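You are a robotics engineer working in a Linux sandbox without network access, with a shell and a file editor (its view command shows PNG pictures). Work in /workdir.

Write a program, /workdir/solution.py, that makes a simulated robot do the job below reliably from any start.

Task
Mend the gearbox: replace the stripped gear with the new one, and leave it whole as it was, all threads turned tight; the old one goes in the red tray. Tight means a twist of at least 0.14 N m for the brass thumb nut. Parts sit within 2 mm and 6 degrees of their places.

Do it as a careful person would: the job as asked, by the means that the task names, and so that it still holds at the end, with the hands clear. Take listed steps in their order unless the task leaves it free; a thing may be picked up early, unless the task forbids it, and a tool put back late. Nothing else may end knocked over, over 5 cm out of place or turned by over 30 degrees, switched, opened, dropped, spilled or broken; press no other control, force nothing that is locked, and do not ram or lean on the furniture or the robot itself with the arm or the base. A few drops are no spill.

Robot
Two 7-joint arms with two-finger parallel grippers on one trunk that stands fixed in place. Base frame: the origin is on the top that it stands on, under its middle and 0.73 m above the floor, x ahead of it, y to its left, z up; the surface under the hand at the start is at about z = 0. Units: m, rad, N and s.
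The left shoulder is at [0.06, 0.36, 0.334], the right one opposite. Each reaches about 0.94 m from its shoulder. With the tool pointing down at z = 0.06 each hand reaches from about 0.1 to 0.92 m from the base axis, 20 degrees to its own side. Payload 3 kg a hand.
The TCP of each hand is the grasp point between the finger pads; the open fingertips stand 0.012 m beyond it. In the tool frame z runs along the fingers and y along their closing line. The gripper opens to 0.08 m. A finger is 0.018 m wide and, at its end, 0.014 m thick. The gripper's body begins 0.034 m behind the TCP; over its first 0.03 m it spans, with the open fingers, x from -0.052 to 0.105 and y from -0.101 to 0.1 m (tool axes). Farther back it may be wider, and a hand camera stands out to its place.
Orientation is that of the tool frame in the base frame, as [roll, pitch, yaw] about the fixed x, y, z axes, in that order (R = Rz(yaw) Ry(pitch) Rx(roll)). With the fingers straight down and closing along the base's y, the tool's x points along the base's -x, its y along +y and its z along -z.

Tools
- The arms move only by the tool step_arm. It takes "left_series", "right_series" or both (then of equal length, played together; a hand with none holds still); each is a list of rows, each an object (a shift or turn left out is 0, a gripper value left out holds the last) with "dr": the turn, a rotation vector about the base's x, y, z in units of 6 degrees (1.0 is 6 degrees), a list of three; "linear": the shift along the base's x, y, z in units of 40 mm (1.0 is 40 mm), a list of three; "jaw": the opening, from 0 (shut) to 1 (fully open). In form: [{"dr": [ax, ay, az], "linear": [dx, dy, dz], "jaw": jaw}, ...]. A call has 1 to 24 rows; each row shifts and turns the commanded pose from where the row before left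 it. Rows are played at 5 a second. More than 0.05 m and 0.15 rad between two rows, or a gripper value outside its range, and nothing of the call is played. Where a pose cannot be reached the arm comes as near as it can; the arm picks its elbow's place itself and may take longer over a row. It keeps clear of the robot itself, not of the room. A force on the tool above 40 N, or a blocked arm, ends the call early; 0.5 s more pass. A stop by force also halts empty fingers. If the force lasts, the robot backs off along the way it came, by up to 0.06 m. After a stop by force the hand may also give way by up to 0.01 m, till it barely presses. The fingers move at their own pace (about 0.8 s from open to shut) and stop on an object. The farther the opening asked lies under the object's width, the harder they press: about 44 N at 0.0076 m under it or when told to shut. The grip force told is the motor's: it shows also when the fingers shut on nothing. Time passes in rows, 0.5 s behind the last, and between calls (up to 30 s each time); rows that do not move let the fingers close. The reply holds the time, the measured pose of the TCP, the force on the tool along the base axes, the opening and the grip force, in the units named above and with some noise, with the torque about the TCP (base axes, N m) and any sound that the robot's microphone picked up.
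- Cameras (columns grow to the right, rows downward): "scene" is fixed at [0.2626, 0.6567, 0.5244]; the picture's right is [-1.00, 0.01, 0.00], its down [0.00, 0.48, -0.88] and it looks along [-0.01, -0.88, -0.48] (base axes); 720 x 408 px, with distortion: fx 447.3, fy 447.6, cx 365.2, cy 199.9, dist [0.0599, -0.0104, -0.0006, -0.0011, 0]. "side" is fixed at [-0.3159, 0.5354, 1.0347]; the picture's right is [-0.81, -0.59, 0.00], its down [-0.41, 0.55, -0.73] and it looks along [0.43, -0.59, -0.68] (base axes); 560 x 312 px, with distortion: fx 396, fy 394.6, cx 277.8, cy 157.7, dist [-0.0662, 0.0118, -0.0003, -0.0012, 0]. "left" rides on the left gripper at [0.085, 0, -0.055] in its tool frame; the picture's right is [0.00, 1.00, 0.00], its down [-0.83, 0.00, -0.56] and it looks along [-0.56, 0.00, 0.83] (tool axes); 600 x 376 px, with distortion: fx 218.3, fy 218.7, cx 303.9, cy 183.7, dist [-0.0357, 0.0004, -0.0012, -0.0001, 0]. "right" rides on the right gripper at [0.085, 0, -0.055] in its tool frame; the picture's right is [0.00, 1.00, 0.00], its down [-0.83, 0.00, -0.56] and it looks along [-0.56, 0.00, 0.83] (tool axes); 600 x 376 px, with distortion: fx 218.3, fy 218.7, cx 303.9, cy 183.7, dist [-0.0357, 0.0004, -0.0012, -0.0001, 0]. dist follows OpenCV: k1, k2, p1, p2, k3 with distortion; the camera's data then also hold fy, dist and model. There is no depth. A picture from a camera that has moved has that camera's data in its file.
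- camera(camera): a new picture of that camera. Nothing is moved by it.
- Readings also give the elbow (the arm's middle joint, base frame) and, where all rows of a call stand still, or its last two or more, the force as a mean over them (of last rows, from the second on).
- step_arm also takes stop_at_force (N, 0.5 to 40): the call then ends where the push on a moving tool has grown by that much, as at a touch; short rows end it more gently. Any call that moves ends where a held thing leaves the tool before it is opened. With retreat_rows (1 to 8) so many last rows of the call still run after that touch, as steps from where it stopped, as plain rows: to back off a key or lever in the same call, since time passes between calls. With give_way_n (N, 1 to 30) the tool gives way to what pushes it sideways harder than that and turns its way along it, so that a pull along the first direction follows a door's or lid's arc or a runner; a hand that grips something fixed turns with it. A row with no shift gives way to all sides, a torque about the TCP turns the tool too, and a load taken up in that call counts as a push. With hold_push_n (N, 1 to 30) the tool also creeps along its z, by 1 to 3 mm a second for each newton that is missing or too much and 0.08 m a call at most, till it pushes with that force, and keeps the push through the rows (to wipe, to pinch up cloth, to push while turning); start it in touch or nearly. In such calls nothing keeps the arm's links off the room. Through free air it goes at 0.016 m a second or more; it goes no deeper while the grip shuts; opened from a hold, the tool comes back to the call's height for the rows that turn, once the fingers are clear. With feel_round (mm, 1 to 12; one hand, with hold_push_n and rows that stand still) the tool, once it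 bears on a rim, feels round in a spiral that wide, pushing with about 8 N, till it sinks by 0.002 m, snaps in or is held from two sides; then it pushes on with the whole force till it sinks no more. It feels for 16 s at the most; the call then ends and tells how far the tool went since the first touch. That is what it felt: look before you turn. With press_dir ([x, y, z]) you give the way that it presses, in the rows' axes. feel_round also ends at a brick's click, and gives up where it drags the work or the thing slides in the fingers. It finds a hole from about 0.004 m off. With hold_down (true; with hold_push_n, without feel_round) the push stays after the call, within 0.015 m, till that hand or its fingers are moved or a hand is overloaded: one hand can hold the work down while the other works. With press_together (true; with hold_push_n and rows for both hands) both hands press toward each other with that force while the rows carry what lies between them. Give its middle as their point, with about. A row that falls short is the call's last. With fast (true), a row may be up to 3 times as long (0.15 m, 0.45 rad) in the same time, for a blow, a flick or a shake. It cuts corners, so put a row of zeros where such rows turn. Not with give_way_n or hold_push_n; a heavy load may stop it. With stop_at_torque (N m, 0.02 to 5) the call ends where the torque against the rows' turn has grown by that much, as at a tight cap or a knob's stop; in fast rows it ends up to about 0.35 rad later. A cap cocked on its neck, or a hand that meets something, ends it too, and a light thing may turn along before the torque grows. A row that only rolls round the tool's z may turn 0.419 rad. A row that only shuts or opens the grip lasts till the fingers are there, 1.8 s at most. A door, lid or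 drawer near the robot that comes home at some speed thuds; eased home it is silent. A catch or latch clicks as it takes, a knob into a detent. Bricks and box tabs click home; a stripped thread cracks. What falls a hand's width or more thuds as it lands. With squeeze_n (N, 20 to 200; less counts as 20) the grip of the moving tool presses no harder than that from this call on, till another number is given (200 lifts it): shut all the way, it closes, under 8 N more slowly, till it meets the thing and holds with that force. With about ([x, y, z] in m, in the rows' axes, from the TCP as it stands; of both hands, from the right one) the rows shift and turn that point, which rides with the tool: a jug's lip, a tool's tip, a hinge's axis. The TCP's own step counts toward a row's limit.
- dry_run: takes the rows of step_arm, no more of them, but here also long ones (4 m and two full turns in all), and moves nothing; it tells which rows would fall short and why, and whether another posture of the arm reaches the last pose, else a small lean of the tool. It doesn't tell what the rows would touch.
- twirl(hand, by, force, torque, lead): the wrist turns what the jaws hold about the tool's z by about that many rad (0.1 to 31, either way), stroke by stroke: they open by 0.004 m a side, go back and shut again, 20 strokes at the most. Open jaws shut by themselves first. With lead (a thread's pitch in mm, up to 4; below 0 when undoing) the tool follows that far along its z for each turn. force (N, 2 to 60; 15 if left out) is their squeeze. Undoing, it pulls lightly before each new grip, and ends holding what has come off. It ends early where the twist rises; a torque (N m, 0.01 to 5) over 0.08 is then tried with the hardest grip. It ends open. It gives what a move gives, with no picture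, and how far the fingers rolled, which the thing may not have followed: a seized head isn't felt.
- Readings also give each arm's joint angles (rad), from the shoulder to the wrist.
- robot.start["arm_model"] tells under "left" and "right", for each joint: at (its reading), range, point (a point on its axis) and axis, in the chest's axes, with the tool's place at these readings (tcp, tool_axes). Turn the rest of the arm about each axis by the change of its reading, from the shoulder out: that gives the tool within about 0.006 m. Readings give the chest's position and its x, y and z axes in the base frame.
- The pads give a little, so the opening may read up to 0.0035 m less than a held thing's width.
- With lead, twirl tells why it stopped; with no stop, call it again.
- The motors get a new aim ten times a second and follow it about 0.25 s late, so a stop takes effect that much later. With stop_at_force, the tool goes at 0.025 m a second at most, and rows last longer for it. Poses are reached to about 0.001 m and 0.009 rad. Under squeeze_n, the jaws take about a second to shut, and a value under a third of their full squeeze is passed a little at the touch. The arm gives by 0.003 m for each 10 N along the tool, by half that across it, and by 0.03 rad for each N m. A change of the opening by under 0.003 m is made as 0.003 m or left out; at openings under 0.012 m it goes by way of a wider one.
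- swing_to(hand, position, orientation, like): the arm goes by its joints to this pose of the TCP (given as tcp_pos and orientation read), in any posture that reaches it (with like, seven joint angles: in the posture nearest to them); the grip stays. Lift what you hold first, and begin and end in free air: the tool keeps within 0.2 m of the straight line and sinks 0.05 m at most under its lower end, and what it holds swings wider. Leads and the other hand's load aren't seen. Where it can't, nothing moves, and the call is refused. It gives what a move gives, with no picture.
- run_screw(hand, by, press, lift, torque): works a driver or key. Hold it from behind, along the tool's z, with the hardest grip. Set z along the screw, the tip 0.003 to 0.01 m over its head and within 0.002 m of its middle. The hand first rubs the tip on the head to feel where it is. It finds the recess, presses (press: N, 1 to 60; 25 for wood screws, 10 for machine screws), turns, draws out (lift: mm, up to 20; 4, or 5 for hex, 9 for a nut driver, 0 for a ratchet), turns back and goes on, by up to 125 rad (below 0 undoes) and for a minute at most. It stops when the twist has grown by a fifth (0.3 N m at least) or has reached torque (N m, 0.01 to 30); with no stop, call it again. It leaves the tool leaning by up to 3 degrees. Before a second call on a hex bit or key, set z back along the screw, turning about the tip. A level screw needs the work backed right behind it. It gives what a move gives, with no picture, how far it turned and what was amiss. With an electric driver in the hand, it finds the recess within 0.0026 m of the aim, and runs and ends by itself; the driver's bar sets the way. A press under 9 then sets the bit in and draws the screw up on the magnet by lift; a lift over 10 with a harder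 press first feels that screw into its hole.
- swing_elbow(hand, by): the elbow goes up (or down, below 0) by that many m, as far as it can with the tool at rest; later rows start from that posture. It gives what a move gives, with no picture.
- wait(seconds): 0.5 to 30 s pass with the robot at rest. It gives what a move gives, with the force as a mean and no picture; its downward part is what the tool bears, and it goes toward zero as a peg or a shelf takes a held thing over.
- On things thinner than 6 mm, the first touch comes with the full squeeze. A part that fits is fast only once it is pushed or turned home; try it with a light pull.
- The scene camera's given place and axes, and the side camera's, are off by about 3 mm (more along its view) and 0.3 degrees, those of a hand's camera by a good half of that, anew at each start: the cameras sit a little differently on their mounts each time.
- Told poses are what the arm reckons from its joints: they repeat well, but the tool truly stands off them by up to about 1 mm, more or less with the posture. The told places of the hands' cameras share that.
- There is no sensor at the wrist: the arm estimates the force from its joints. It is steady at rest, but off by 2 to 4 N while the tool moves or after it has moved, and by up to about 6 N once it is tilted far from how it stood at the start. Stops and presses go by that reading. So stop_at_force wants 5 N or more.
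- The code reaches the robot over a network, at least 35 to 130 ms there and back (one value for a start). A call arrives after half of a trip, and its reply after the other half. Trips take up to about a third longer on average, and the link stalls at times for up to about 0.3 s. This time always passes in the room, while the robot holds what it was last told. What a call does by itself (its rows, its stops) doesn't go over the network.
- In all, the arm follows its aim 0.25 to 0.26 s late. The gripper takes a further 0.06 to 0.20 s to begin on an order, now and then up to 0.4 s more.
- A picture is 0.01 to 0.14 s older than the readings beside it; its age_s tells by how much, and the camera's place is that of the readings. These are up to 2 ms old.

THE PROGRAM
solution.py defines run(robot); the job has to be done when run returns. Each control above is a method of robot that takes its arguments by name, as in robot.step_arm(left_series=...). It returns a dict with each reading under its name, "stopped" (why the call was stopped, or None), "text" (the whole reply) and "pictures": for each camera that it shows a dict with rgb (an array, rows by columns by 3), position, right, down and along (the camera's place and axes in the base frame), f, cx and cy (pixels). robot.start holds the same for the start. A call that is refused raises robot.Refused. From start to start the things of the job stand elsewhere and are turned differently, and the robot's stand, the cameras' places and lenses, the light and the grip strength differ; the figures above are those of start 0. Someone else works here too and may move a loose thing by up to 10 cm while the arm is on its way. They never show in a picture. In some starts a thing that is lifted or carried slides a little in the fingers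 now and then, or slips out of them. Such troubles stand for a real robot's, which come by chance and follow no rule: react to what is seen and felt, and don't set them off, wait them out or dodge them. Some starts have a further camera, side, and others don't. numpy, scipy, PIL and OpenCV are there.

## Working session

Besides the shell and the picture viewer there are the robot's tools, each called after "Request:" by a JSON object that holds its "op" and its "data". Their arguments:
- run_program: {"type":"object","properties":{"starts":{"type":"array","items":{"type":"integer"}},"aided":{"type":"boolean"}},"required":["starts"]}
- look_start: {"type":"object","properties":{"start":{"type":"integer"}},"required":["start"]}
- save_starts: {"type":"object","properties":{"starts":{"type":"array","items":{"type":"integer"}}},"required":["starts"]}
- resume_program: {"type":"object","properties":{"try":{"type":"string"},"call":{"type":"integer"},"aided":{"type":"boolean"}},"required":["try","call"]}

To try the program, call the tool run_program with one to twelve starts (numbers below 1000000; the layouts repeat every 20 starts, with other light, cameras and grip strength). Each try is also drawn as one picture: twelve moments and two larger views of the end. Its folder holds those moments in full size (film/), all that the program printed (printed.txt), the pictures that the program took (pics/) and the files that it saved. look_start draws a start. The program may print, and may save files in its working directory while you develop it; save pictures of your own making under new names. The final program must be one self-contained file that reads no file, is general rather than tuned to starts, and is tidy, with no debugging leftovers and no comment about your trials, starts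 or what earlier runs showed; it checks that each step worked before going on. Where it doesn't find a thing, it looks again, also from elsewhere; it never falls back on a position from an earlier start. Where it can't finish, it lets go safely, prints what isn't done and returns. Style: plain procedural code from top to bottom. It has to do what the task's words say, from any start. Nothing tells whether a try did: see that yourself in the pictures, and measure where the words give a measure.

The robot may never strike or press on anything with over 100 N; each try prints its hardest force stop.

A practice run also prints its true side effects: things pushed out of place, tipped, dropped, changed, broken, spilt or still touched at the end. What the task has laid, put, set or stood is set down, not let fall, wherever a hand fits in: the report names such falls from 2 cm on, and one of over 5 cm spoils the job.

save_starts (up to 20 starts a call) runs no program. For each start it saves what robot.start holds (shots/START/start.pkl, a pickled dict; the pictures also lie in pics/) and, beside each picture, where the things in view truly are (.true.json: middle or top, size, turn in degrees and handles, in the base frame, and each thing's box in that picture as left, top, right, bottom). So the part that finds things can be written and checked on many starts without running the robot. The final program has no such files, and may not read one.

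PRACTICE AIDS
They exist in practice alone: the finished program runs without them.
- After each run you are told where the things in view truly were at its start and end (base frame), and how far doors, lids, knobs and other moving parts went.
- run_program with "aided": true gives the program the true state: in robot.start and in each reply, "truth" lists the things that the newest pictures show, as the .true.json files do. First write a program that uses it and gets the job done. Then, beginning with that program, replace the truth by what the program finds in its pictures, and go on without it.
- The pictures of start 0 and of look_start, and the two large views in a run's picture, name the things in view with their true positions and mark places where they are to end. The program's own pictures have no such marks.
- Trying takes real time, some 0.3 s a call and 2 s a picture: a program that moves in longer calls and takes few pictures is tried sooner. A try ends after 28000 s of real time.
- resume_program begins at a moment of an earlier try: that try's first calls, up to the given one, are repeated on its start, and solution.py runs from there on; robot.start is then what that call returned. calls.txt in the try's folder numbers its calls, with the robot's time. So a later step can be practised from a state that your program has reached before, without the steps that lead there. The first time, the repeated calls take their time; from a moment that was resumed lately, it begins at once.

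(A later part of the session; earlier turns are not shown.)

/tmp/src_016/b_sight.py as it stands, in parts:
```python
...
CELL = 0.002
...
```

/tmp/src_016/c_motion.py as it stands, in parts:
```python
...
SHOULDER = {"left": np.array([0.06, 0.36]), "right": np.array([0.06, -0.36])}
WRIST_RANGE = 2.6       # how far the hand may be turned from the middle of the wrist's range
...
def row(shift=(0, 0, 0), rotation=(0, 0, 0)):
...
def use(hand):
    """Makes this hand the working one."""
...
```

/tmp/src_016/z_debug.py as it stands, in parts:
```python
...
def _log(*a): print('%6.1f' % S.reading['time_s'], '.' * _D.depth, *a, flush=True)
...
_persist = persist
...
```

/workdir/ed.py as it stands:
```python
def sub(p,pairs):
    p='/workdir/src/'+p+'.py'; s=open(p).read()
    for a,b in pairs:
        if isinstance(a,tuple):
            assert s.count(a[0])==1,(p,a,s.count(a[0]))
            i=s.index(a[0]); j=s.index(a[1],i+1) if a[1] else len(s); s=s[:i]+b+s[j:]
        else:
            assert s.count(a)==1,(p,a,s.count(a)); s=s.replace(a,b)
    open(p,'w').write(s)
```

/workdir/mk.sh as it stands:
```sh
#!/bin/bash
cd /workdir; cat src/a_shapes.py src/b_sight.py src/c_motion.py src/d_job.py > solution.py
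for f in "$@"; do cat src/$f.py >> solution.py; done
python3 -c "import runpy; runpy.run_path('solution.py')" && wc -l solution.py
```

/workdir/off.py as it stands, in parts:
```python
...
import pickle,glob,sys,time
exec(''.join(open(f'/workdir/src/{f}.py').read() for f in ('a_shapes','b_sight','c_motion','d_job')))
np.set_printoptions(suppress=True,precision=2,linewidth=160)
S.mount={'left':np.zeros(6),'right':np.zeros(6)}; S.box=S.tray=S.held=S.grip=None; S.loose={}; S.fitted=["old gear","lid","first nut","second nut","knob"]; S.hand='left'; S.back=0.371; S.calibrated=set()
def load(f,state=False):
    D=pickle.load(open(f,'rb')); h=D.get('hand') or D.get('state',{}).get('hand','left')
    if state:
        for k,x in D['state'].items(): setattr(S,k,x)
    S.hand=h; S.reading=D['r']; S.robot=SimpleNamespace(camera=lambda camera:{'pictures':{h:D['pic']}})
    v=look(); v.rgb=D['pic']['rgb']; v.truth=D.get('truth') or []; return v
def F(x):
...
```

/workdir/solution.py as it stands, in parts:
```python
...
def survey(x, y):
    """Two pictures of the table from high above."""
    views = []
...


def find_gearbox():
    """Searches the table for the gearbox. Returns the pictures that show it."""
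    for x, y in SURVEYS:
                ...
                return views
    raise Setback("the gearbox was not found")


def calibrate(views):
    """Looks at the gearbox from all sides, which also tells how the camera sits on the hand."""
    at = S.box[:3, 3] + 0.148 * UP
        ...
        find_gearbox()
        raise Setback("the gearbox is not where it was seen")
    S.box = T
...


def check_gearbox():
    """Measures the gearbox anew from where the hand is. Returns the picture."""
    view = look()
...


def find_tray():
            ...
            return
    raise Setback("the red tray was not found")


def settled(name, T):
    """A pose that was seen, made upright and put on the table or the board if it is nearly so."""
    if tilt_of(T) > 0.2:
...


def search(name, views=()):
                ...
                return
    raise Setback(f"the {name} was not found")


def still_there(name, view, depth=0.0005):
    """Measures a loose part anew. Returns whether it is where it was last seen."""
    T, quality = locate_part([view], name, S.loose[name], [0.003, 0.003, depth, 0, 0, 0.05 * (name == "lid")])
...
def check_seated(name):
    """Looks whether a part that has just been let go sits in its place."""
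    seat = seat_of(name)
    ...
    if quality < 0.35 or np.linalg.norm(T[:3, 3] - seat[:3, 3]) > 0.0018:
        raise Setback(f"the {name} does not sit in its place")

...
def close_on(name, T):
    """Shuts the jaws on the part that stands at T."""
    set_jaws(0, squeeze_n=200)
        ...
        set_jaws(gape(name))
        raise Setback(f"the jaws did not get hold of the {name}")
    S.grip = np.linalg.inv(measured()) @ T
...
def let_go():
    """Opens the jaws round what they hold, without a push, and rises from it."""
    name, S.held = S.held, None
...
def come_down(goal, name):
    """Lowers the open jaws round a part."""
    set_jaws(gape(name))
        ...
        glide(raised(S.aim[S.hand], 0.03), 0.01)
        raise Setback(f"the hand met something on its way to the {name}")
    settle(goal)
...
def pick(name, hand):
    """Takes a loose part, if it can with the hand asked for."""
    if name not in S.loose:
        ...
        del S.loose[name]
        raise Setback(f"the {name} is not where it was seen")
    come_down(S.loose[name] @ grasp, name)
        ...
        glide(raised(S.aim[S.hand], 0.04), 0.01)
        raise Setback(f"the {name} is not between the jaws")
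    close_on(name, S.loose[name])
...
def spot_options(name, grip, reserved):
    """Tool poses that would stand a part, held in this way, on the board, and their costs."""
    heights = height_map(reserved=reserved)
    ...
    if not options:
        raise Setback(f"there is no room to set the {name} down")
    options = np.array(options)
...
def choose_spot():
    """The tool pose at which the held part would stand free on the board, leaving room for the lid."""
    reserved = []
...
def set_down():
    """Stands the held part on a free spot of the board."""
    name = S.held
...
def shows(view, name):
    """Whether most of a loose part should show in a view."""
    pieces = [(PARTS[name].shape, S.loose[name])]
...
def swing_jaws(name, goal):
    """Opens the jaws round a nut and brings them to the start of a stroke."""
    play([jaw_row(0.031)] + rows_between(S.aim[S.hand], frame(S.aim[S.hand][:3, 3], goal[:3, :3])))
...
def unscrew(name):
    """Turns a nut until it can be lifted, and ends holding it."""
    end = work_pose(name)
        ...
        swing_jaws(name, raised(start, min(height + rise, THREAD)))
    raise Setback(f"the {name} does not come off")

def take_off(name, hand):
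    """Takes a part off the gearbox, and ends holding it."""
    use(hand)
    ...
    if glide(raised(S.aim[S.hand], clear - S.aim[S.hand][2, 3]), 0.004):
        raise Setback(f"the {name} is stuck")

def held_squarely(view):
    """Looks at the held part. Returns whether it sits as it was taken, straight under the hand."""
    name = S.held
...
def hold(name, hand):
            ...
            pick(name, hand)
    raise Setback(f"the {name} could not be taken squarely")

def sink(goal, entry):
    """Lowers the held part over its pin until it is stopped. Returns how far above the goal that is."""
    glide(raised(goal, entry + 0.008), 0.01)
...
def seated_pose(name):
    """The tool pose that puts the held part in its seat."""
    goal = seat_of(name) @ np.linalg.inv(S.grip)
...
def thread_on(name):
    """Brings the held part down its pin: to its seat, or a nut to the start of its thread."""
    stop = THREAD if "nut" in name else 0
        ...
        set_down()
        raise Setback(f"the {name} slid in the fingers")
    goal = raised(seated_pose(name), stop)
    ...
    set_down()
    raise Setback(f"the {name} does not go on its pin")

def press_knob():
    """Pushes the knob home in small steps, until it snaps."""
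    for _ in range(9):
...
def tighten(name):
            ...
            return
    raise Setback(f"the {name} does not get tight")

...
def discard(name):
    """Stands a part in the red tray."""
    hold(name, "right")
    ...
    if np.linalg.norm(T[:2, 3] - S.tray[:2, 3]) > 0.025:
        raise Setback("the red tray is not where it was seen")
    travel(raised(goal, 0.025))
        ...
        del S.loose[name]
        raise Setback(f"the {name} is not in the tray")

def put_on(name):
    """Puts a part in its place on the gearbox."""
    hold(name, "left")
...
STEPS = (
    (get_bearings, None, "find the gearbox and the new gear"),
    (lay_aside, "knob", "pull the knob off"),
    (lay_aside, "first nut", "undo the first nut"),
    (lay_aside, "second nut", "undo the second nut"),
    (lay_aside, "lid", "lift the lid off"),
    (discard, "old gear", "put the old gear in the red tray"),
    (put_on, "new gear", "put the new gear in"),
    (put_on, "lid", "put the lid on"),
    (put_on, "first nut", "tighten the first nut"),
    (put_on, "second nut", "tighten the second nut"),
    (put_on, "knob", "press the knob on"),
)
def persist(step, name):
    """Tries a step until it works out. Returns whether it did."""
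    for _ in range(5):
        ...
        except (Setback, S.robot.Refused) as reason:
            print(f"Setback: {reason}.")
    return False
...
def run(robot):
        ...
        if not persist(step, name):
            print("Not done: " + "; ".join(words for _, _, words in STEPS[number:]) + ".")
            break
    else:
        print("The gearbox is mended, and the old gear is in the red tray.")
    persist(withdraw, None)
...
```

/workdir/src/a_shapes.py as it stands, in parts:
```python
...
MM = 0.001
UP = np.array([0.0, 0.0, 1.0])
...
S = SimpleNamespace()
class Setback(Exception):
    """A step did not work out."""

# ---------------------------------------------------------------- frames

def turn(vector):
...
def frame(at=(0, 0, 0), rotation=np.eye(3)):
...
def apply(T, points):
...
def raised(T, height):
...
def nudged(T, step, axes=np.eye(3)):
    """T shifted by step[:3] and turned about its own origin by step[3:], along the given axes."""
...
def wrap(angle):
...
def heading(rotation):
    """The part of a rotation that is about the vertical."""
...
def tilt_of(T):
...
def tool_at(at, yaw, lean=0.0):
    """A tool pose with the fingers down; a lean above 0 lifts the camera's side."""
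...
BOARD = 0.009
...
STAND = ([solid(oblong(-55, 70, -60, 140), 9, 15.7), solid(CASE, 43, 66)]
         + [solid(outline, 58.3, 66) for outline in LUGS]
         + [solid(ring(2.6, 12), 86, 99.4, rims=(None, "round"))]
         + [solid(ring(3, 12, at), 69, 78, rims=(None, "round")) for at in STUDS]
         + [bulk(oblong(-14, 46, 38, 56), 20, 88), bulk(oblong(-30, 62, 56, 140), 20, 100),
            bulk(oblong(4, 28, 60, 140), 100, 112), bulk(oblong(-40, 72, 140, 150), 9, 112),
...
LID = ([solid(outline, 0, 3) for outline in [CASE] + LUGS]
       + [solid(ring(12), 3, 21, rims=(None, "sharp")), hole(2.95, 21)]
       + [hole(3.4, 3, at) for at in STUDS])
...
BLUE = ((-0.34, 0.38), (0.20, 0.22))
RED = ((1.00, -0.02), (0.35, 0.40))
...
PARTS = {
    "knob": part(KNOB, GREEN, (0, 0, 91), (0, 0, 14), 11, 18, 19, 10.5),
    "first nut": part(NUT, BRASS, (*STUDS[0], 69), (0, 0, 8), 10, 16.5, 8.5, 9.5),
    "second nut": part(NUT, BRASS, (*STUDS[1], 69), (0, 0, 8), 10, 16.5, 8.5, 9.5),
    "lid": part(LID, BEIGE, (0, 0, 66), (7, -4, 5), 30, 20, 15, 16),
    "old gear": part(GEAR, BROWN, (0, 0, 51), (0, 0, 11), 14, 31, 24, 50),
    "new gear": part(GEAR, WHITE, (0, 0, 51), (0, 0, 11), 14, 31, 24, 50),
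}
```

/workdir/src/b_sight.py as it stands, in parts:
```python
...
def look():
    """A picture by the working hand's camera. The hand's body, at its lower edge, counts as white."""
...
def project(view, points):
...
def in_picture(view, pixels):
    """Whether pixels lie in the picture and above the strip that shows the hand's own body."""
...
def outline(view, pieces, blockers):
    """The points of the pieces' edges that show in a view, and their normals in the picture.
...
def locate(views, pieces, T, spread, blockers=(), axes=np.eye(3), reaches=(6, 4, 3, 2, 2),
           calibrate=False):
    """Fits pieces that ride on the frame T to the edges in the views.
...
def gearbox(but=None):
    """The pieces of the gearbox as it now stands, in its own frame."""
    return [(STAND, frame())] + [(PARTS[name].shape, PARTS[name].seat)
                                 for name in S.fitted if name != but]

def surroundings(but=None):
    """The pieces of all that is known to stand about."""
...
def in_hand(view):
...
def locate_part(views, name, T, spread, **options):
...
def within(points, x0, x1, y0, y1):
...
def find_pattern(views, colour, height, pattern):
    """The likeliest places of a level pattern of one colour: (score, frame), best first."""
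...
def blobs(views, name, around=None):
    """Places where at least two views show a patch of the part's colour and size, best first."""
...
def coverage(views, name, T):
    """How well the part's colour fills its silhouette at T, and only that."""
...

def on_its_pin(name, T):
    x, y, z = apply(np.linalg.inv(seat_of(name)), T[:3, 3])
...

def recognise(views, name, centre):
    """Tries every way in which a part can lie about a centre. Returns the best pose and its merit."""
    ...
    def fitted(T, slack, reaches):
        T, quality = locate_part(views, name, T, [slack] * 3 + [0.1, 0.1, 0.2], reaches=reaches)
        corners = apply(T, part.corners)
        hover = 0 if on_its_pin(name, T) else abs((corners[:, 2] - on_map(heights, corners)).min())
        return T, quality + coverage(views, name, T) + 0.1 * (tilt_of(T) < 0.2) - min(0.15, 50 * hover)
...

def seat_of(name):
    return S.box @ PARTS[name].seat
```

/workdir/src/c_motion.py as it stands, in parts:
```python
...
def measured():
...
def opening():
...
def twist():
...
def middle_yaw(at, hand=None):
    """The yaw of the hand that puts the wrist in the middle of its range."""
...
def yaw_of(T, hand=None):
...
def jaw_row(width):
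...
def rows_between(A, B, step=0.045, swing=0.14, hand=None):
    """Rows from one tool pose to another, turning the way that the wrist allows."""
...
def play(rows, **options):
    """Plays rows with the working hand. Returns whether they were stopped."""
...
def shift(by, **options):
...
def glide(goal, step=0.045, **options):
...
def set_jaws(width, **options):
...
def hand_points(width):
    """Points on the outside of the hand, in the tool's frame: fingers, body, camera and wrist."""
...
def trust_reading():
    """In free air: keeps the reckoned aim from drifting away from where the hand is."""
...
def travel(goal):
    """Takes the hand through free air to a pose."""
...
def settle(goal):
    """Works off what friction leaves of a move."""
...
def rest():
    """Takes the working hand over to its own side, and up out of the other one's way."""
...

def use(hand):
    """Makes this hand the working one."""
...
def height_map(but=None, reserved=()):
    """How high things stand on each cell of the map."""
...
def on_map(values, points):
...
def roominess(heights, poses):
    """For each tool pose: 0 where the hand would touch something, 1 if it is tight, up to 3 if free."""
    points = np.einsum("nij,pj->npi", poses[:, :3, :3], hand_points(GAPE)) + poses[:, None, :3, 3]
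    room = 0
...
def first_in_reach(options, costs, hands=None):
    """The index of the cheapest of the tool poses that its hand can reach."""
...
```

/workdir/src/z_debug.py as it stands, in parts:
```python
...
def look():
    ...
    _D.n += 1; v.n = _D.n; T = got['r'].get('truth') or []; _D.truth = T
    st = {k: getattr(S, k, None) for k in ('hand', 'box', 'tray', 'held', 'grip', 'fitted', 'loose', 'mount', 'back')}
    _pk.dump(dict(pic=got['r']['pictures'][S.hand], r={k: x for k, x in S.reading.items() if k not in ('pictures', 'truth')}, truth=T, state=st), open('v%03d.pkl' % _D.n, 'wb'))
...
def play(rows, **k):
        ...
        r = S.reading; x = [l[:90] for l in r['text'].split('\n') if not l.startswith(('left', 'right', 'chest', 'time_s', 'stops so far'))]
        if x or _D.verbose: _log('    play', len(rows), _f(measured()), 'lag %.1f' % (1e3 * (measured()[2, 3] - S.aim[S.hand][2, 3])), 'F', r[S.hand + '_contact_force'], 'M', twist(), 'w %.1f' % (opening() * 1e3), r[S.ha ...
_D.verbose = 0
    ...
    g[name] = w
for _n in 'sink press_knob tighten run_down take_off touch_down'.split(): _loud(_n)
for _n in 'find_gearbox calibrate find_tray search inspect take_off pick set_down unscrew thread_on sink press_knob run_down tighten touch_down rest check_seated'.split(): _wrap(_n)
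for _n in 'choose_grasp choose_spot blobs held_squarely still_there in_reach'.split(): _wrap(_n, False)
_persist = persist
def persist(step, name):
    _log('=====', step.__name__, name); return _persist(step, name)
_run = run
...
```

```bash
cd /workdir && cat > src/d_job.py <<'E'
# ---------------------------------------------------------------- looking for things

SURVEYS = ((0.36, -0.10), (0.36, -0.24), (0.36, 0.08), (0.28, -0.10))


def survey(x, y):
    """Two pictures of the table from high above."""
    views = []
    for dy in (0.06, -0.04):
        travel(tool_at([x, y + dy, 0.30], 0, 0.45))
        views.append(look())
    return views


def find_gearbox():
    """Searches the table for the gearbox. Returns the pictures that show it."""
    for x, y in SURVEYS:
        views = survey(x, y)
        for _, T in find_pattern(views, BLUE, 0.016, plate_pattern):
            T, quality = locate(views, gearbox(), T, [0.01, 0.01, 0, 0, 0, 0.1], in_hand(views[0]),
                                reaches=(8, 6, 4, 3, 2))
            if quality > 0.5:
                S.box = T
                return views
    raise Setback("the gearbox was not found")


def calibrate(views=()):
    """Looks at the gearbox from all sides, which also tells how the camera sits on the hand."""
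    at, views = S.box[:3, 3] + 0.15 * UP, list(views)
    for offset in (2.2, 0.7, -0.8, -2.3):
        travel(tool_at(at, middle_yaw(at) + offset))
        views.append(look())
    T, quality = locate(views, gearbox(), S.box, [0.005, 0.005, 0.0005, 0, 0, 0.03],
                        reaches=(8, 6, 4, 3, 2, 2, 2), calibrate=True)
    if quality < 0.45:
        S.mount[S.hand] = np.zeros(6)
        find_gearbox()
        raise Setback("the gearbox is not where it was seen")
    S.box = T
    S.calibrated.add(S.hand)


def check_gearbox():
    """Measures the gearbox anew from where the hand is. Returns the picture."""
    view = look()
    T, quality = locate([view], gearbox(), S.box, [0.003, 0.003, 0, 0, 0, 0.03], in_hand(view))
    if quality < 0.4:
        find_gearbox()
        raise Setback("the gearbox is not where it was seen")
    S.box = T
    return view


def see_tray(views):
    """Returns whether the pictures show the red tray, and notes its place."""
    score, T = find_pattern(views, RED, 0.022, tray_pattern)[0]
    S.tray = T if score > 0.45 else None
    return S.tray is not None


def find_tray():
    if not any(see_tray(survey(x, y)) for x, y in ((0.36, S.box[1, 3] + 0.15), *SURVEYS)):
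        raise Setback("the red tray was not found")


def close_views(at):
    """Two pictures of a place from close by and from different sides."""
    ways = np.array([(offset, lean, height) for offset in np.linspace(-2.4, 2.4, 13)
                     for lean in (0, -0.3, 0.4) for height in (0.085, 0.125, 0.165)])
    options = np.array([tool_at([*at[:2], height], middle_yaw(at) + offset, lean)
                        for offset, lean, height in ways])
    room = roominess(height_map() + 0.035, options)
    costs = np.where(room > 1, 0.1 * abs(ways[:, 0] - 1) + 3 * abs(ways[:, 1]) + 20 * ways[:, 2], np.inf)
    views = []
    for _ in range(2):
        k = first_in_reach(options, costs)
        travel(options[k])
        views.append(look())
        costs = costs + 5 * (abs(wrap(ways[:, 0] - ways[k, 0])) < 1.5)
    return views


def settled(T):
    """A pose that was seen, made upright and put on the table or the board if it is nearly so."""
    if tilt_of(T) > 0.12:
        return T
    T = frame(T[:3, 3], turn(heading(T[:3, :3]) * UP))
    for level in (S.box[2, 3], S.box[2, 3] + BOARD):
        if abs(T[2, 3] - level) < 0.0025:
            return raised(T, level - T[2, 3])
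    return T


def inspect(name, at, otherwise=()):
    """Looks closely for a part about a place. Returns whether it is there, and notes how it lies."""
    try:
        views = close_views(at)
    except Setback:
        views = otherwise
    for centre in blobs(views, name, at)[:2] if views else []:
        T, merit = recognise(views, name, centre)
        if merit > 1.0 and on_its_pin(name, T):
            S.fitted[name] = max(0, T[2, 3] - seat_of(name)[2, 3])
            return True
        if merit > 1.0:
            S.loose[name] = settled(T)
            return True
    return False


def search(name, views=()):
    """Looks for a part that is not accounted for: where it last was, then all over the table."""
    if not S.held:
        set_jaws(0.08)
    if name in S.last and inspect(name, S.last.pop(name)):
        return
    for place in [None] * bool(views) + list(SURVEYS):
        views = survey(*place) if place else views
        for centre in blobs(views, name):
            if recognise(views, name, centre)[1] > 0.9 and inspect(name, centre, views):
                return
    raise Setback(f"the {name} was not found")


def lose(name):
    """Forgets where a part is, but for a hint where to look first."""
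    S.last[name] = (S.loose.pop(name) if name in S.loose else seat_of(name))[:3, 3]
    S.fitted.pop(name, None)


def still_there(name, view):
    """Measures a loose part anew. Returns whether it is where it was last seen."""
    T, quality = locate_part([view], name, S.loose[name], [0.003, 0.003, 0.0004, 0, 0, 0.05])
    if quality > 0.35 and quality + coverage([view], name, T) > 0.65:
        S.loose[name] = T
        return True
    lose(name)
    return False


def shows(view, name):
    """Whether most of a loose part should show in a view."""
    part, T = PARTS[name], S.loose[name]
    points, _ = outline(view, [(part.shape, T)], surroundings(name) + in_hand(view))
    return len(points) > 50 and in_picture(view, project(view, apply(T, part.corners))).all()


def check_seated(name):
    """Looks whether a part that has just been let go sits in its place."""
    seat = seat_of(name)
    T, quality = locate_part([look()], name, seat, [0.0004, 0.0004, 0.003, 0.01, 0.01, 0])
    if quality < 0.35 or np.linalg.norm(T[:3, 3] - seat[:3, 3]) > 0.0018:
        lose(name)
        raise Setback(f"the {name} does not sit in its place")
    S.fitted[name] = 0


# ---------------------------------------------------------------- taking and setting down

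WORK_YAW = -np.pi / 3       # of the hand over the spindle, in the gearbox's frame
LEANS = (-0.45, 0.75)       # how far the hand can lean when it is down at the table


def close_on(name, T):
    """Shuts the jaws on the part that stands at T."""
    set_jaws(0, squeeze_n=200)
    if not 0.01 < opening() < 0.03:
        set_jaws(GAPE)
        glide(raised(S.aim[S.hand], 0.04), 0.01)
        lose(name)
        raise Setback(f"the jaws did not get hold of the {name}")
    S.grip = np.linalg.inv(measured()) @ T
    S.grip[1, 3] = 0


def now_holding(name):
    S.held = name
    S.loose.pop(name, None)
    S.fitted.pop(name, None)


def let_go():
    """Opens the jaws round what they hold, without a push, and rises from it."""
    S.held = None
    glide(measured())
    set_jaws(GAPE)
    glide(raised(S.aim[S.hand], 0.035), 0.02)


def come_down(goal, name):
    """Lowers the open jaws round a part."""
    travel(raised(goal, 0.035))
    if glide(goal, 0.005, stop_at_force=12):
        glide(raised(S.aim[S.hand], 0.04), 0.01)
        lose(name)
        raise Setback(f"the hand met something on its way to the {name}")
    settle(goal)


def grasps(name, hand):
    """Ways to take a loose part: pairs of a tool pose and a cost.

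    A square grip is best. Next come those in which the hand can set the part down upright.
    """
    part, T = PARTS[name], S.loose[name]
    axis, middle = T[:3, 2], middle_yaw(T[:3, 3], hand)
    offsets = np.linspace(-WRIST_RANGE, WRIST_RANGE, 27)
    if np.hypot(*axis[:2]) > 0.2:
        offsets = wrap(np.arctan2(axis[1], axis[0]) - middle + np.array([0, np.pi]))
    ground, outside = apply(T, part.corners)[:, 2].min(), hand_points(GAPE)
    for yaw in middle + offsets:
        cost = 0.3 * abs(wrap(yaw - heading(T[:3, :3]) - WORK_YAW) if name in ("lid", "knob") else yaw - middle)
        square = np.arctan2(axis[:2] @ [np.cos(yaw), np.sin(yaw)], axis[2])
        if LEANS[0] < square < LEANS[1]:
            yield tool_at(apply(T, part.grip * UP), yaw, square), cost
        for lean in (LEANS[0], -0.3, 0, 0.3, 0.55, LEANS[1]):
            tool = tool_at(apply(T, part.waist * UP), yaw, lean) @ frame(-0.005 * UP)
            lift = max(0, ground + 0.002 - apply(tool, outside)[:, 2].min())
            slant = wrap(lean - square)
            if lift < 0.006:
                yield raised(tool, lift), cost + 3 + abs(slant) + 6 * abs(slant - np.clip(slant, *LEANS))


def choose_grasp(name, hand):
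    """The hand, if it can be the one asked for, and the tool pose with which to take a loose part."""
    hands, options, costs = zip(*((each, tool, cost + 3.5 * (each != hand))
                                  for each in SIDE for tool, cost in grasps(name, each)))
    room = roominess(height_map(name), np.array(options))
    k = first_in_reach(options, np.where(room > 0, costs - 0.6 * room, np.inf), hands)
    return hands[k], options[k]


def work_with(hand):
    """Makes this hand the working one, with its camera known and its jaws open."""
    if hand != S.hand:
        rest()
        S.hand = hand
    if hand not in S.calibrated:
        calibrate()
    set_jaws(GAPE)


def pick(name, hand):
    """Takes a loose part, if it can with the hand asked for."""
    hand, goal = choose_grasp(name, hand)
    work_with(hand)
    grasp = np.linalg.inv(S.loose[name]) @ goal
    travel(raised(goal, 0.06))
    if not still_there(name, look()):
        raise Setback(f"the {name} is not where it was seen")
    come_down(S.loose[name] @ grasp, name)
    if not still_there(name, look()):
        glide(raised(S.aim[S.hand], 0.04), 0.01)
        raise Setback(f"the {name} is not between the jaws")
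    close_on(name, S.loose[name])
    now_holding(name)
    glide(raised(S.aim[S.hand], 0.02), 0.01)


def slant_of(grip):
    """The lean of the hand at which a part held in this way is upright."""
    return np.arctan2(grip[0, 2], -grip[2, 2])


def held_squarely(view):
    """Looks at the held part. Returns whether it sits as it was taken, straight under the hand."""
    name, before = S.held, S.grip
    spread = [0.002, 0.0005, 0.0003, 0, 0.05, 0.03 * (name == "lid")]
    T, quality = locate_part([view], name, view.tool @ before, spread, axes=view.tool[:3, :3])
    seen = np.linalg.inv(view.tool) @ T
    moved = np.linalg.norm((seen - before) @ [*PARTS[name].middle, 1])
    if quality < 0.35:
        return False
    if moved > 0.0015 or abs(slant_of(seen)) > 0.08:
        S.grip = seen
        return False
    if name == "lid":
        S.grip = frame(before[:3, 3], seen[:3, :3])
    return True


def standing_pose(name, grip):
    """The tool pose, about the origin, that stands a held part as upright as the hand can."""
    slant, outside = slant_of(grip), hand_points(GAPE)
    for lean in sorted([slant, *np.arange(-0.6, 0.9, 0.05)], key=lambda lean: abs(wrap(lean - slant))):
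        tool = tool_at([0, 0, 0], 0, lean)
        lowest = apply(tool @ grip, PARTS[name].corners)[:, 2].min()
        if apply(tool, outside)[:, 2].min() > lowest + 0.0015:
            return frame(-np.r_[(tool @ grip)[:2, 3], lowest]) @ tool
    raise Setback(f"the {name} cannot be set down as it is held")


def spot_options(name, grip, reserved):
    """Tool poses that would stand a part, held in this way, on the board, and their costs."""
    heights, pose = height_map(reserved=reserved), standing_pose(name, grip)
    gaps = distance_transform_edt(heights < BOARD + 0.003) * CELL
    options, costs = [], []
    for x in np.arange(-0.065, 0.09, 0.015):
        for y in np.arange(-0.315, -0.09, 0.015):
            spot = apply(S.board, [x, y, BOARD])
            cramped = max(0, 0.23 - np.linalg.norm(spot[:2] - SHOULDER["right"]))
            for offset in np.linspace(-WRIST_RANGE, WRIST_RANGE, 19) if on_map(gaps, spot) > 0.028 else []:
                options.append(frame(spot, turn((middle_yaw(spot) + offset) * UP)) @ pose)
                costs.append(40 * cramped + 5 * np.hypot(x, y) + 0.15 * abs(offset))
    if not options:
        raise Setback(f"there is no room to set the {name} down")
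    options = np.array(options)
    parts = options @ grip
    footprints = np.einsum("nij,pj->npi", parts[:, :3, :3], PARTS[name].corners[::2]) + parts[:, None, :3, 3]
    gap = on_map(gaps, footprints).min(1)
    on_board = within(apply(np.linalg.inv(S.board), footprints)[..., :2], -84, 104, -330, 0).all(1)
    room = roominess(heights, options) * on_board * (gap > 0.018)
    return options, np.where(room > 0, costs - 0.5 * room + 100 * np.maximum(0, 0.04 - gap), np.inf)


def choose_spot():
    """The tool pose at which the held part would stand free on the board, leaving room for the lid."""
    reserved = []
    if "lid" in S.fitted and "new gear" not in S.fitted:
        grip = np.linalg.inv(tool_at(PARTS["lid"].grip * UP, WORK_YAW))
        options, costs = spot_options("lid", grip, [])
        reserved = [(LID, options[costs.argmin()] @ grip)]
    options, costs = spot_options(S.held, S.grip, reserved)
    return options[first_in_reach(options, costs)]


def stand(goal):
    """Lowers the held part until it stands, about at the goal, and lets it go."""
    name = S.held
    travel(raised(goal, 0.02))
    for _ in range(3):
        if not glide(raised(goal, -0.014), 0.003, stop_at_force=6) or measured()[2, 3] < goal[2, 3] + 0.002:
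            break
    T = frame(measured()[:3, 3], goal[:3, :3]) @ S.grip
    S.loose[name] = settled(raised(T, goal[2, 3] - measured()[2, 3]))
    let_go()
    if not still_there(name, look()):
        search(name)


def set_down():
    """Stands the held part on a free spot of the board."""
    for _ in range(4):
        goal, slant = choose_spot(), slant_of(S.grip)
        travel(raised(goal, 0.07))
        view = look()
        held_squarely(view)
        near = [other for other, T in S.loose.items() if np.linalg.norm((T - goal)[:2, 3]) < 0.13]
        gone = [other for other in near if shows(view, other) and not still_there(other, view)]
        for other in gone:
            search(other)
        if not gone and abs(slant_of(S.grip) - slant) < 0.2:
            return stand(goal)
    raise Setback(f"no spot for the {S.held} stayed free")


# ---------------------------------------------------------------- the gearbox's parts

STROKE = np.radians(300)    # a whole number of the nut's flutes, so that the jaws land on the same flats
THREAD = 0.006              # how far a nut runs down its stud
FEED = 0.001 * STROKE / (2 * np.pi)


def work_pose(name, height=0.0, turned=0.0):
    """The tool pose that grips a part on its pin; for a nut, at the start of a stroke that tightens."""
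    at = apply(seat_of(name), (PARTS[name].grip + height) * UP)
    if "nut" in name:
        return tool_at(at, middle_yaw(at) + STROKE / 2 - turned)
    return tool_at(at, heading(S.box[:3, :3]) + WORK_YAW + np.pi * (S.hand == "right"))


def roll_rows(angle, swing=0.415):
    """Rows that turn a nut and follow its thread."""
    count = int(abs(angle) / swing) + 1
    return [row(FEED * angle / STROKE / count * UP, angle / count * UP)] * count


def swing_jaws(goal):
    """Opens the jaws round a nut and brings them to the start of a stroke."""
    play([jaw_row(0.031)] + rows_between(S.aim[S.hand], frame(S.aim[S.hand][:3, 3], goal[:3, :3])))
    settle(goal)


def unscrew(name):
    """Turns a nut until it can be lifted, and ends holding it."""
    for _ in range(14):
        close_on(name, raised(seat_of(name), S.fitted[name]))
        play(roll_rows(STROKE))
        S.fitted[name] = min(THREAD, S.fitted[name] + FEED)
        if S.fitted[name] > 0.9 * THREAD:
            before = measured()[2, 3]
            shift(0.003 * UP)
            if measured()[2, 3] > before + 0.0018:
                return
            shift(-0.003 * UP)
        swing_jaws(work_pose(name, S.fitted[name], STROKE))
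    glide(raised(S.aim[S.hand], 0.04), 0.01)
    raise Setback(f"the {name} does not come off")


def take_off(name, hand):
    """Takes a part off the gearbox, and ends holding it."""
    work_with(hand)
    travel(work_pose(name, 0.05, STROKE))
    check_gearbox()
    come_down(work_pose(name, S.fitted[name], STROKE), name)
    if "nut" in name:
        unscrew(name)
    else:
        close_on(name, raised(seat_of(name), S.fitted[name]))
    now_holding(name)
    for _ in range(9 if name == "knob" else 0):
        before = measured()[2, 3]
        shift(0.0015 * UP)
        if measured()[2, 3] > before + 0.0012:
            break
    clear = work_pose(name, PARTS[name].entry + 0.008)[2, 3]
    if glide(raised(S.aim[S.hand], clear - S.aim[S.hand][2, 3]), 0.004):
        let_go()
        lose(name)
        raise Setback(f"the {name} is stuck")


def take(name, hand):
    """Takes a part from wherever it is."""
    if name not in S.fitted and name not in S.loose:
        search(name)
    (take_off if name in S.fitted else pick)(name, hand)


def hold(name, hand):
    """Gets a part squarely into a hand, setting it down and taking it anew as often as needed."""
    for _ in range(5):
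        if S.held == name and S.hand == hand and held_squarely(look()):
            return
        if S.held:
            set_down()
        take(name, hand)
    raise Setback(f"the {name} could not be taken squarely")


def sink(goal, entry):
    """Lowers the held part over its pin until it is stopped. Returns how far above the goal that is."""
    glide(raised(goal, entry + 0.008), 0.01)
    trust_reading()
    while measured()[2, 3] > goal[2, 3] + entry + 0.0025 and S.aim[S.hand][2, 3] > goal[2, 3] + entry - 0.002:
        miss = goal[:2, 3] - measured()[:2, 3]
        shift([*(0.6 * miss * (np.abs(miss) > 0.00025)), -0.001])
    while True:
        height = measured()[2, 3] - goal[2, 3]
        lag = measured()[2, 3] - S.aim[S.hand][2, 3]
        if lag > (0.002 if height < 0.002 else 0.004) or height < -0.005:
            return height
        step = 0.004 if 0.005 < height < entry - 0.005 and lag < 0.0015 else 0.0015
        if shift(-step * UP):
            return height


def seated_pose(name):
    """The tool pose that puts the held part in its seat."""
    goal = seat_of(name) @ np.linalg.inv(S.grip)
    if name == "lid" or name == "knob" and abs(yaw_of(goal) - middle_yaw(goal[:3, 3])) < WRIST_RANGE:
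        return goal
    rotation = work_pose(name)[:3, :3]
    return frame(seat_of(name)[:3, 3] - rotation @ S.grip[:3, 3], rotation)


def thread_on(name):
    """Brings the held part down its pin: to its seat, or a nut to the start of its thread."""
    stop = THREAD if "nut" in name else 0
    entry = PARTS[name].entry - stop
    travel(raised(seated_pose(name), stop + entry + 0.012))
    if not held_squarely(check_gearbox()):
        set_down()
        raise Setback(f"the {name} slid in the fingers")
    goal = raised(seated_pose(name), stop)
    for x, y, yaw in ((0, 0, 0), (1.5, 0, 0), (-1.5, 0, 0), (0, 1.5, 0.015), (0, -1.5, -0.015)):
        tried = nudged(goal, np.array([x * MM, y * MM, 0, 0, 0, yaw * (name == "lid")]), goal[:3, :3])
        if sink(tried, entry) < (0.0018 if stop else 0.003):
            S.held, S.fitted[name] = None, stop
            return
    glide(raised(goal, entry + 0.012), 0.005)
    set_down()
    raise Setback(f"the {name} does not go on its pin")


def press_knob():
    """Pushes the knob home in small steps, until it snaps."""
    for _ in range(9):
        if "heard" in S.reading["text"] or S.reading[S.hand + "_contact_force"][2] > 34:
            break
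        shift(-0.0012 * UP)


def tighten(name):
    """Turns a nut that has run down, with the full grip. Returns whether the wrist felt it go tight."""
    swing_jaws(work_pose(name, 0, STROKE / 2))
    play(roll_rows(-0.05))
    slack = twist()
    set_jaws(0, squeeze_n=200)
    for _ in range(18):
        play(roll_rows(-0.05))
        if twist() - slack > 0.3:
            break
    loaded = twist()
    set_jaws(0.031)
    return loaded - max(slack, twist()) > 0.24


def screw_down(name):
    """Turns a nut down its thread, stroke by stroke, until it is tight."""
    for _ in range(16):
        if S.fitted[name] > 1.5 * FEED:
            play([jaw_row(0)] + roll_rows(-STROKE), squeeze_n=20)
        else:
            set_jaws(0, squeeze_n=30)
            if play(roll_rows(-STROKE, 0.22), stop_at_torque=0.15) and tighten(name):
                return
        S.fitted[name] = max(0, S.fitted[name] - FEED)
        swing_jaws(work_pose(name, S.fitted[name]))
    let_go()
    lose(name)
    raise Setback(f"the {name} does not get tight")


# ---------------------------------------------------------------- the job

def get_bearings(name):
    """Finds the gearbox, the tray and the new gear."""
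    views = find_gearbox()
    calibrate(views)
    S.board, S.back = S.box, S.box[0, 3] + 0.118
    see_tray(views)
    search(name, views)


def lay_aside(name):
    """Takes a part off the gearbox and stands it on the board."""
    for _ in range(4):
        if S.held:
            set_down()
        if name in S.loose and tilt_of(S.loose[name]) < 0.12 and S.loose[name][2, 3] < BOARD + 0.003:
            return
        take(name, "left")
    raise Setback(f"the {name} does not stay standing")


def in_tray(name):
    if name not in S.loose or S.tray is None:
        return False
    return within(apply(np.linalg.inv(S.tray) @ S.loose[name], PARTS[name].middle)[:2], -50, 50, -42, 42)


def discard(name):
    """Stands a part in the red tray."""
    if not S.held:
        work_with("right")
    if S.tray is None:
        find_tray()
    if S.held != name and name not in S.fitted and name not in S.loose:
        search(name)
    if in_tray(name):
        return
    hold(name, "right")
    at, offsets = apply(S.tray, 0.013 * UP), np.linspace(-2, 2, 21)
    options = np.array([frame(at, turn((middle_yaw(at) + offset) * UP)) @ standing_pose(name, S.grip)
                        for offset in offsets])
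    room = roominess(height_map(), options)
    goal = options[first_in_reach(options, np.where(room > 0, 0.5 * abs(offsets) - room, np.inf))]
    travel(raised(goal, 0.12))
    if not see_tray([look()]) or np.linalg.norm(S.tray[:2, 3] - at[:2]) > 0.015:
        raise Setback("the red tray is not where it was seen")
    stand(goal)
    if not in_tray(name):
        raise Setback(f"the {name} is not in the tray")


def put_on(name):
    """Puts a part in its place on the gearbox."""
    hold(name, "left")
    thread_on(name)
    if name == "knob":
        press_knob()
    if "nut" in name:
        screw_down(name)
    let_go()
    check_seated(name)


STEPS = (
    (get_bearings, "new gear", "find the gearbox and the new gear"),
    (lay_aside, "knob", "pull the knob off"),
    (lay_aside, "first nut", "undo the first nut"),
    (lay_aside, "second nut", "undo the second nut"),
    (lay_aside, "lid", "lift the lid off"),
    (discard, "old gear", "put the old gear in the red tray"),
    (put_on, "new gear", "put the new gear in"),
    (put_on, "lid", "put the lid on"),
    (put_on, "first nut", "tighten the first nut"),
    (put_on, "second nut", "tighten the second nut"),
    (put_on, "knob", "press the knob on"),
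)


def persist(step, *arguments):
    """Tries a step until it works out. Returns whether it did."""
    for _ in range(6):
        try:
            step(*arguments)
            return True
        except (Setback, S.robot.Refused) as reason:
            print(f"Setback: {reason}.")
    return False


def run(robot):
    S.robot, S.reading = robot, robot.start
    S.aim, S.mount, S.whites, S.calibrated = {}, {}, {}, set()
    S.box = S.tray = S.held = S.grip = None
    S.fitted = dict.fromkeys(["old gear", "lid", "first nut", "second nut", "knob"], 0)
    S.loose, S.last = {}, {}
    for S.hand in SIDE:
        S.aim[S.hand], S.mount[S.hand], S.whites[S.hand] = measured(), np.zeros(6), []
    persist(rest)
    S.hand = "left"
    for number, (step, name, _) in enumerate(STEPS):
        if not persist(step, name):
            print("Not done: " + "; ".join(words for _, _, words in STEPS[number:]) + ".")
            break
    else:
        print("The gearbox is mended, and the old gear is in the red tray.")
    persist(lambda: S.held and set_down())
    persist(rest)
E
python3 - <<'E'
exec(open('/workdir/ed.py').read())
sub('c_motion',[(('def use(hand)','# ------'),'')])
sub('b_sight',[('''    return [(STAND, frame())] + [(PARTS[name].shape, PARTS[name].seat)
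                                 for name in S.fitted if name != but]''','''    return [(STAND, frame())] + [(PARTS[name].shape, raised(PARTS[name].seat, height))
                                 for name, height in S.fitted.items() if name != but]''')])
sub('z_debug',[("'mount', 'back')","'mount', 'back', 'board', 'whites', 'last')"),
("'sink press_knob tighten run_down take_off touch_down'","'sink press_knob tighten screw_down take_off stand'"),
("'find_gearbox calibrate find_tray search inspect take_off pick set_down unscrew thread_on sink press_knob run_down tighten touch_down rest check_seated'","'find_gearbox calibrate find_tray search inspect take_off pick set_down unscrew thread_on sink press_knob screw_down tighten stand rest check_seated'"),
("held_squarely still_there in_reach'","held_squarely still_there in_reach see_tray'"),
("""def persist(step, name):
    _log('=====', step.__name__, name); return _persist(step, name)""","""def persist(step, *name):
    _log('=====', step.__name__, *name); return _persist(step, *name)
_straighten = straighten
def straighten():
    a = S.reading[S.hand + '_joint angles']; _straighten(); b = S.reading[S.hand + '_joint angles']
    if abs(a[2]) >= 0.5: _log('straighten', a, '->', b, S.reading['stopped'])"""),
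])
s=open('/workdir/off.py').read()
s=s.replace('''S.fitted=["old gear","lid","first nut","second nut","knob"];''','''S.fitted=dict.fromkeys(["old gear","lid","first nut","second nut","knob"],0); S.whites={'left':[],'right':[]}; S.last={};''')
s=s.replace("        for k,x in D['state'].items(): setattr(S,k,x)\n","        for k,x in D['state'].items(): setattr(S,k,x)\n        if isinstance(S.fitted,list): S.fitted=dict.fromkeys(S.fitted,0); S.board=S.box\n")
open('/workdir/off.py','w').write(s)
E
cat > /tmp/t.py <<'E'
exec(open('/workdir/off.py').read())
for run,ids,name in (('016_start0',(1,2),'new gear'),('016_start6',(1,2),'new gear'),('016_start13',(1,2),'new gear'),('016_start0',(11,12),'first nut'),('016_start6',(13,14),'first nut'),('016_start13',(19,20),'lid')):
    S.whites={'left':[],'right':[]}
    load(f'runs/{run}/v{max(7,ids[1]):03d}.pkl',state=True); S.loose.pop(name,None)
    V=[load(f'runs/{run}/v{i:03d}.pkl') for i in ids]
    print(run,name,see_tray(V),F(S.tray),[(t['centre']) for t in V[0].truth if t['name'].split()[-1]==name.split()[-1]])
    for c in blobs(V,name):
        t=time.time(); T,m=recognise(V,name,c); print('   ',c*1e3,F(T),'%.2f'%m,'%.1fs'%(time.time()-t))
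S.hand='left'; 
import itertools
for name in ('knob','first nut','lid','new gear'):
    grip=np.linalg.inv(tool_at(PARTS[name].grip*UP,WORK_YAW)); t=time.time(); o,c=spot_options(name,grip,[]); print(name,len(o),F(o[c.argmin()]@grip),c.min(),time.time()-t)
E
python3 /tmp/t.py
```

```text
016_start0 new gear True <264.0 150.0 0.0 y0.000 t0.000> [[0.239, -0.315, 0.025]]
    [ 240. -308.   24.] <239.2 -315.0 6.6 y-0.047 t0.016> 1.67 0.7s
    [ 248. -280.   72.] <248.6 -283.1 53.5 y0.024 t0.056> 0.89 0.7s
    [ 116. -320.    8.] <119.3 -313.9 6.7 y-2.565 t0.986> 0.65 0.7s
    [  84. -272.   24.] <82.3 -262.5 28.5 y-2.226 t1.443> 0.77 0.6s
    [ 368. -220.  104.] <361.6 -219.4 99.9 y0.020 t1.396> 0.77 0.7s
016_start6 new gear True <264.0 304.0 0.0 y3.037 t0.000> [[0.298, -0.208, 0.025]]
    [ 296. -204.   32.] <296.2 -208.7 7.4 y-0.027 t0.006> 1.75 0.7s
    [ 412. -104.   32.] <402.2 -104.3 27.9 y-0.063 t1.323> 0.75 0.7s
    [312. 164.  16.] <323.4 158.0 15.7 y3.137 t1.605> 1.13 0.5s
    [300. 212.  32.] <300.0 212.0 21.0 y0.000 t0.000> 0.36 0.2s
    [ 84. 268.  24.] <88.3 270.8 24.9 y-2.535 t1.585> 0.73 0.6s
016_start13 new gear True <264.0 198.0 0.0 y0.000 t0.000> [[0.233, -0.178, 0.025]]
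    [ 232. -176.   24.] <232.5 -177.6 7.3 y-0.084 t0.018> 1.73 0.6s
    [ 368. -252.  104.] <360.1 -248.1 110.3 y-0.041 t1.389> 0.75 0.7s
    [ 120. -328.    8.] <117.6 -325.9 -3.4 y0.017 t0.199> 0.57 0.7s
    [ 80. 264.  24.] <78.4 263.7 14.7 y0.026 t0.090> 0.91 0.6s
    [392. -92.  24.] <381.7 -90.8 26.9 y-0.023 t1.379> 0.68 0.6s
016_start0 first nut True <264.0 150.0 0.0 y0.000 t0.000> [[0.309, -0.091, 0.082], [0.217, -0.143, 0.076]]
    [308. -92.  88.] <309.0 -89.2 72.6 y-0.008 t0.067> 1.61 0.6s
    [ 428. -500.   32.] <435.3 -498.4 37.2 y-2.732 t1.554> 0.77 0.6s
    [ 200. -156.   32.] <209.7 -151.4 27.6 y-0.013 t0.062> 0.72 0.5s
    [ 500. -444.   32.] <502.2 -441.8 34.2 y-2.659 t1.538> 0.66 0.6s
    [ 508. -464.   16.] <503.1 -455.3 18.2 y-1.633 t1.360> 0.70 0.6s
016_start6 first nut True <262.0 302.0 0.0 y0.000 t0.000> [[0.29, -0.133, 0.016], [0.216, 0.007, 0.076]]
    [ 288. -132.   24.] <288.3 -132.6 9.8 y-0.018 t0.023> 1.67 0.6s
    [ 388. -292.   16.] <386.5 -293.0 6.9 y-0.008 t0.145> 0.90 0.6s
016_start13 lid True <264.0 198.0 0.0 y0.000 t0.000> [[0.269, -0.277, 0.02]]
    [264. -12.  32.] <250.9 -52.7 62.7 y-0.016 t0.037> 1.37 0.8s
    [ 284. -268.   24.] <270.6 -263.2 8.0 y-0.986 t0.006> 1.53 1.0s
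    [ 120. -352.   24.] <112.5 -347.1 10.3 y-0.784 t0.138> 0.82 1.0s
    [ 152. -292.  120.] <147.2 -301.1 116.3 y1.817 t0.085> 0.84 0.8s
    [180.  48.  16.] <176.7 42.0 9.7 y0.926 t0.008> 0.52 0.9s
knob 2147 <273.4 -232.9 8.4 y-0.964 t0.000> -0.5913609077306883 0.4803352355957031
first nut 2147 <273.4 -232.9 8.4 y-0.964 t0.000> -0.5913609077306883 0.41318750381469727
lid 2147 <273.2 -247.9 8.4 y-0.972 t0.000> -0.5170198374331255 0.4068458080291748
new gear 2147 <273.4 -232.9 8.4 y-0.964 t0.000> -0.5612475559865298 0.402026891708374
```

```bash
cd /workdir && python3 - <<'E'
exec(open('/workdir/ed.py').read())
sub('b_sight',[(('def on_its_pin','def recognise'),'''def height_on_pin(name, T):
    """How far above its seat a part at T is, or None if it is not on its pin."""
    x, y, z = apply(np.linalg.inv(seat_of(name)), T[:3, 3])
    return z if np.hypot(x, y) < 0.0025 and -0.008 < z < PARTS[name].entry and tilt_of(T) < 0.12 else None


'''),
(('        corners = apply(T, part.corners)\n        hover','    rough = '),'''        corners, height = apply(T, part.corners), height_on_pin(name, T)
        if height is None:
            doubt = min(0.15, 50 * abs((corners[:, 2] - on_map(heights, corners)).min()))
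        else:
            doubt = 0.5 * (height < -0.0018)
        return T, quality + coverage(views, name, T) + 0.1 * (tilt_of(T) < 0.2) - doubt

'''),
('def seat_of(name):','''def sightings(views, name, around=None):
    """The poses in which the views may show a part, and their merits, best first."""
    return sorted((recognise(views, name, centre) for centre in blobs(views, name, around)),
                  key=lambda fit: -fit[1])


def seat_of(name):''')])
sub('d_job',[(('    for centre in blobs(views, name, at)[:2]','def search'),'''    for T, merit in sightings(views, name, at) if views else []:
        if merit > 1.15:
            if height_on_pin(name, T) is None:
                S.loose[name] = settled(T)
            else:
                S.fitted[name] = max(0, height_on_pin(name, T))
            return True
    return False


'''),
('''        for centre in blobs(views, name):
            if recognise(views, name, centre)[1] > 0.9 and inspect(name, centre, views):
''','''        for T, merit in sightings(views, name):
            if merit > 0.9 and inspect(name, apply(T, PARTS[name].middle), views):
''')])
E
./mk.sh z_debug
```

```text
1473 solution.py
```

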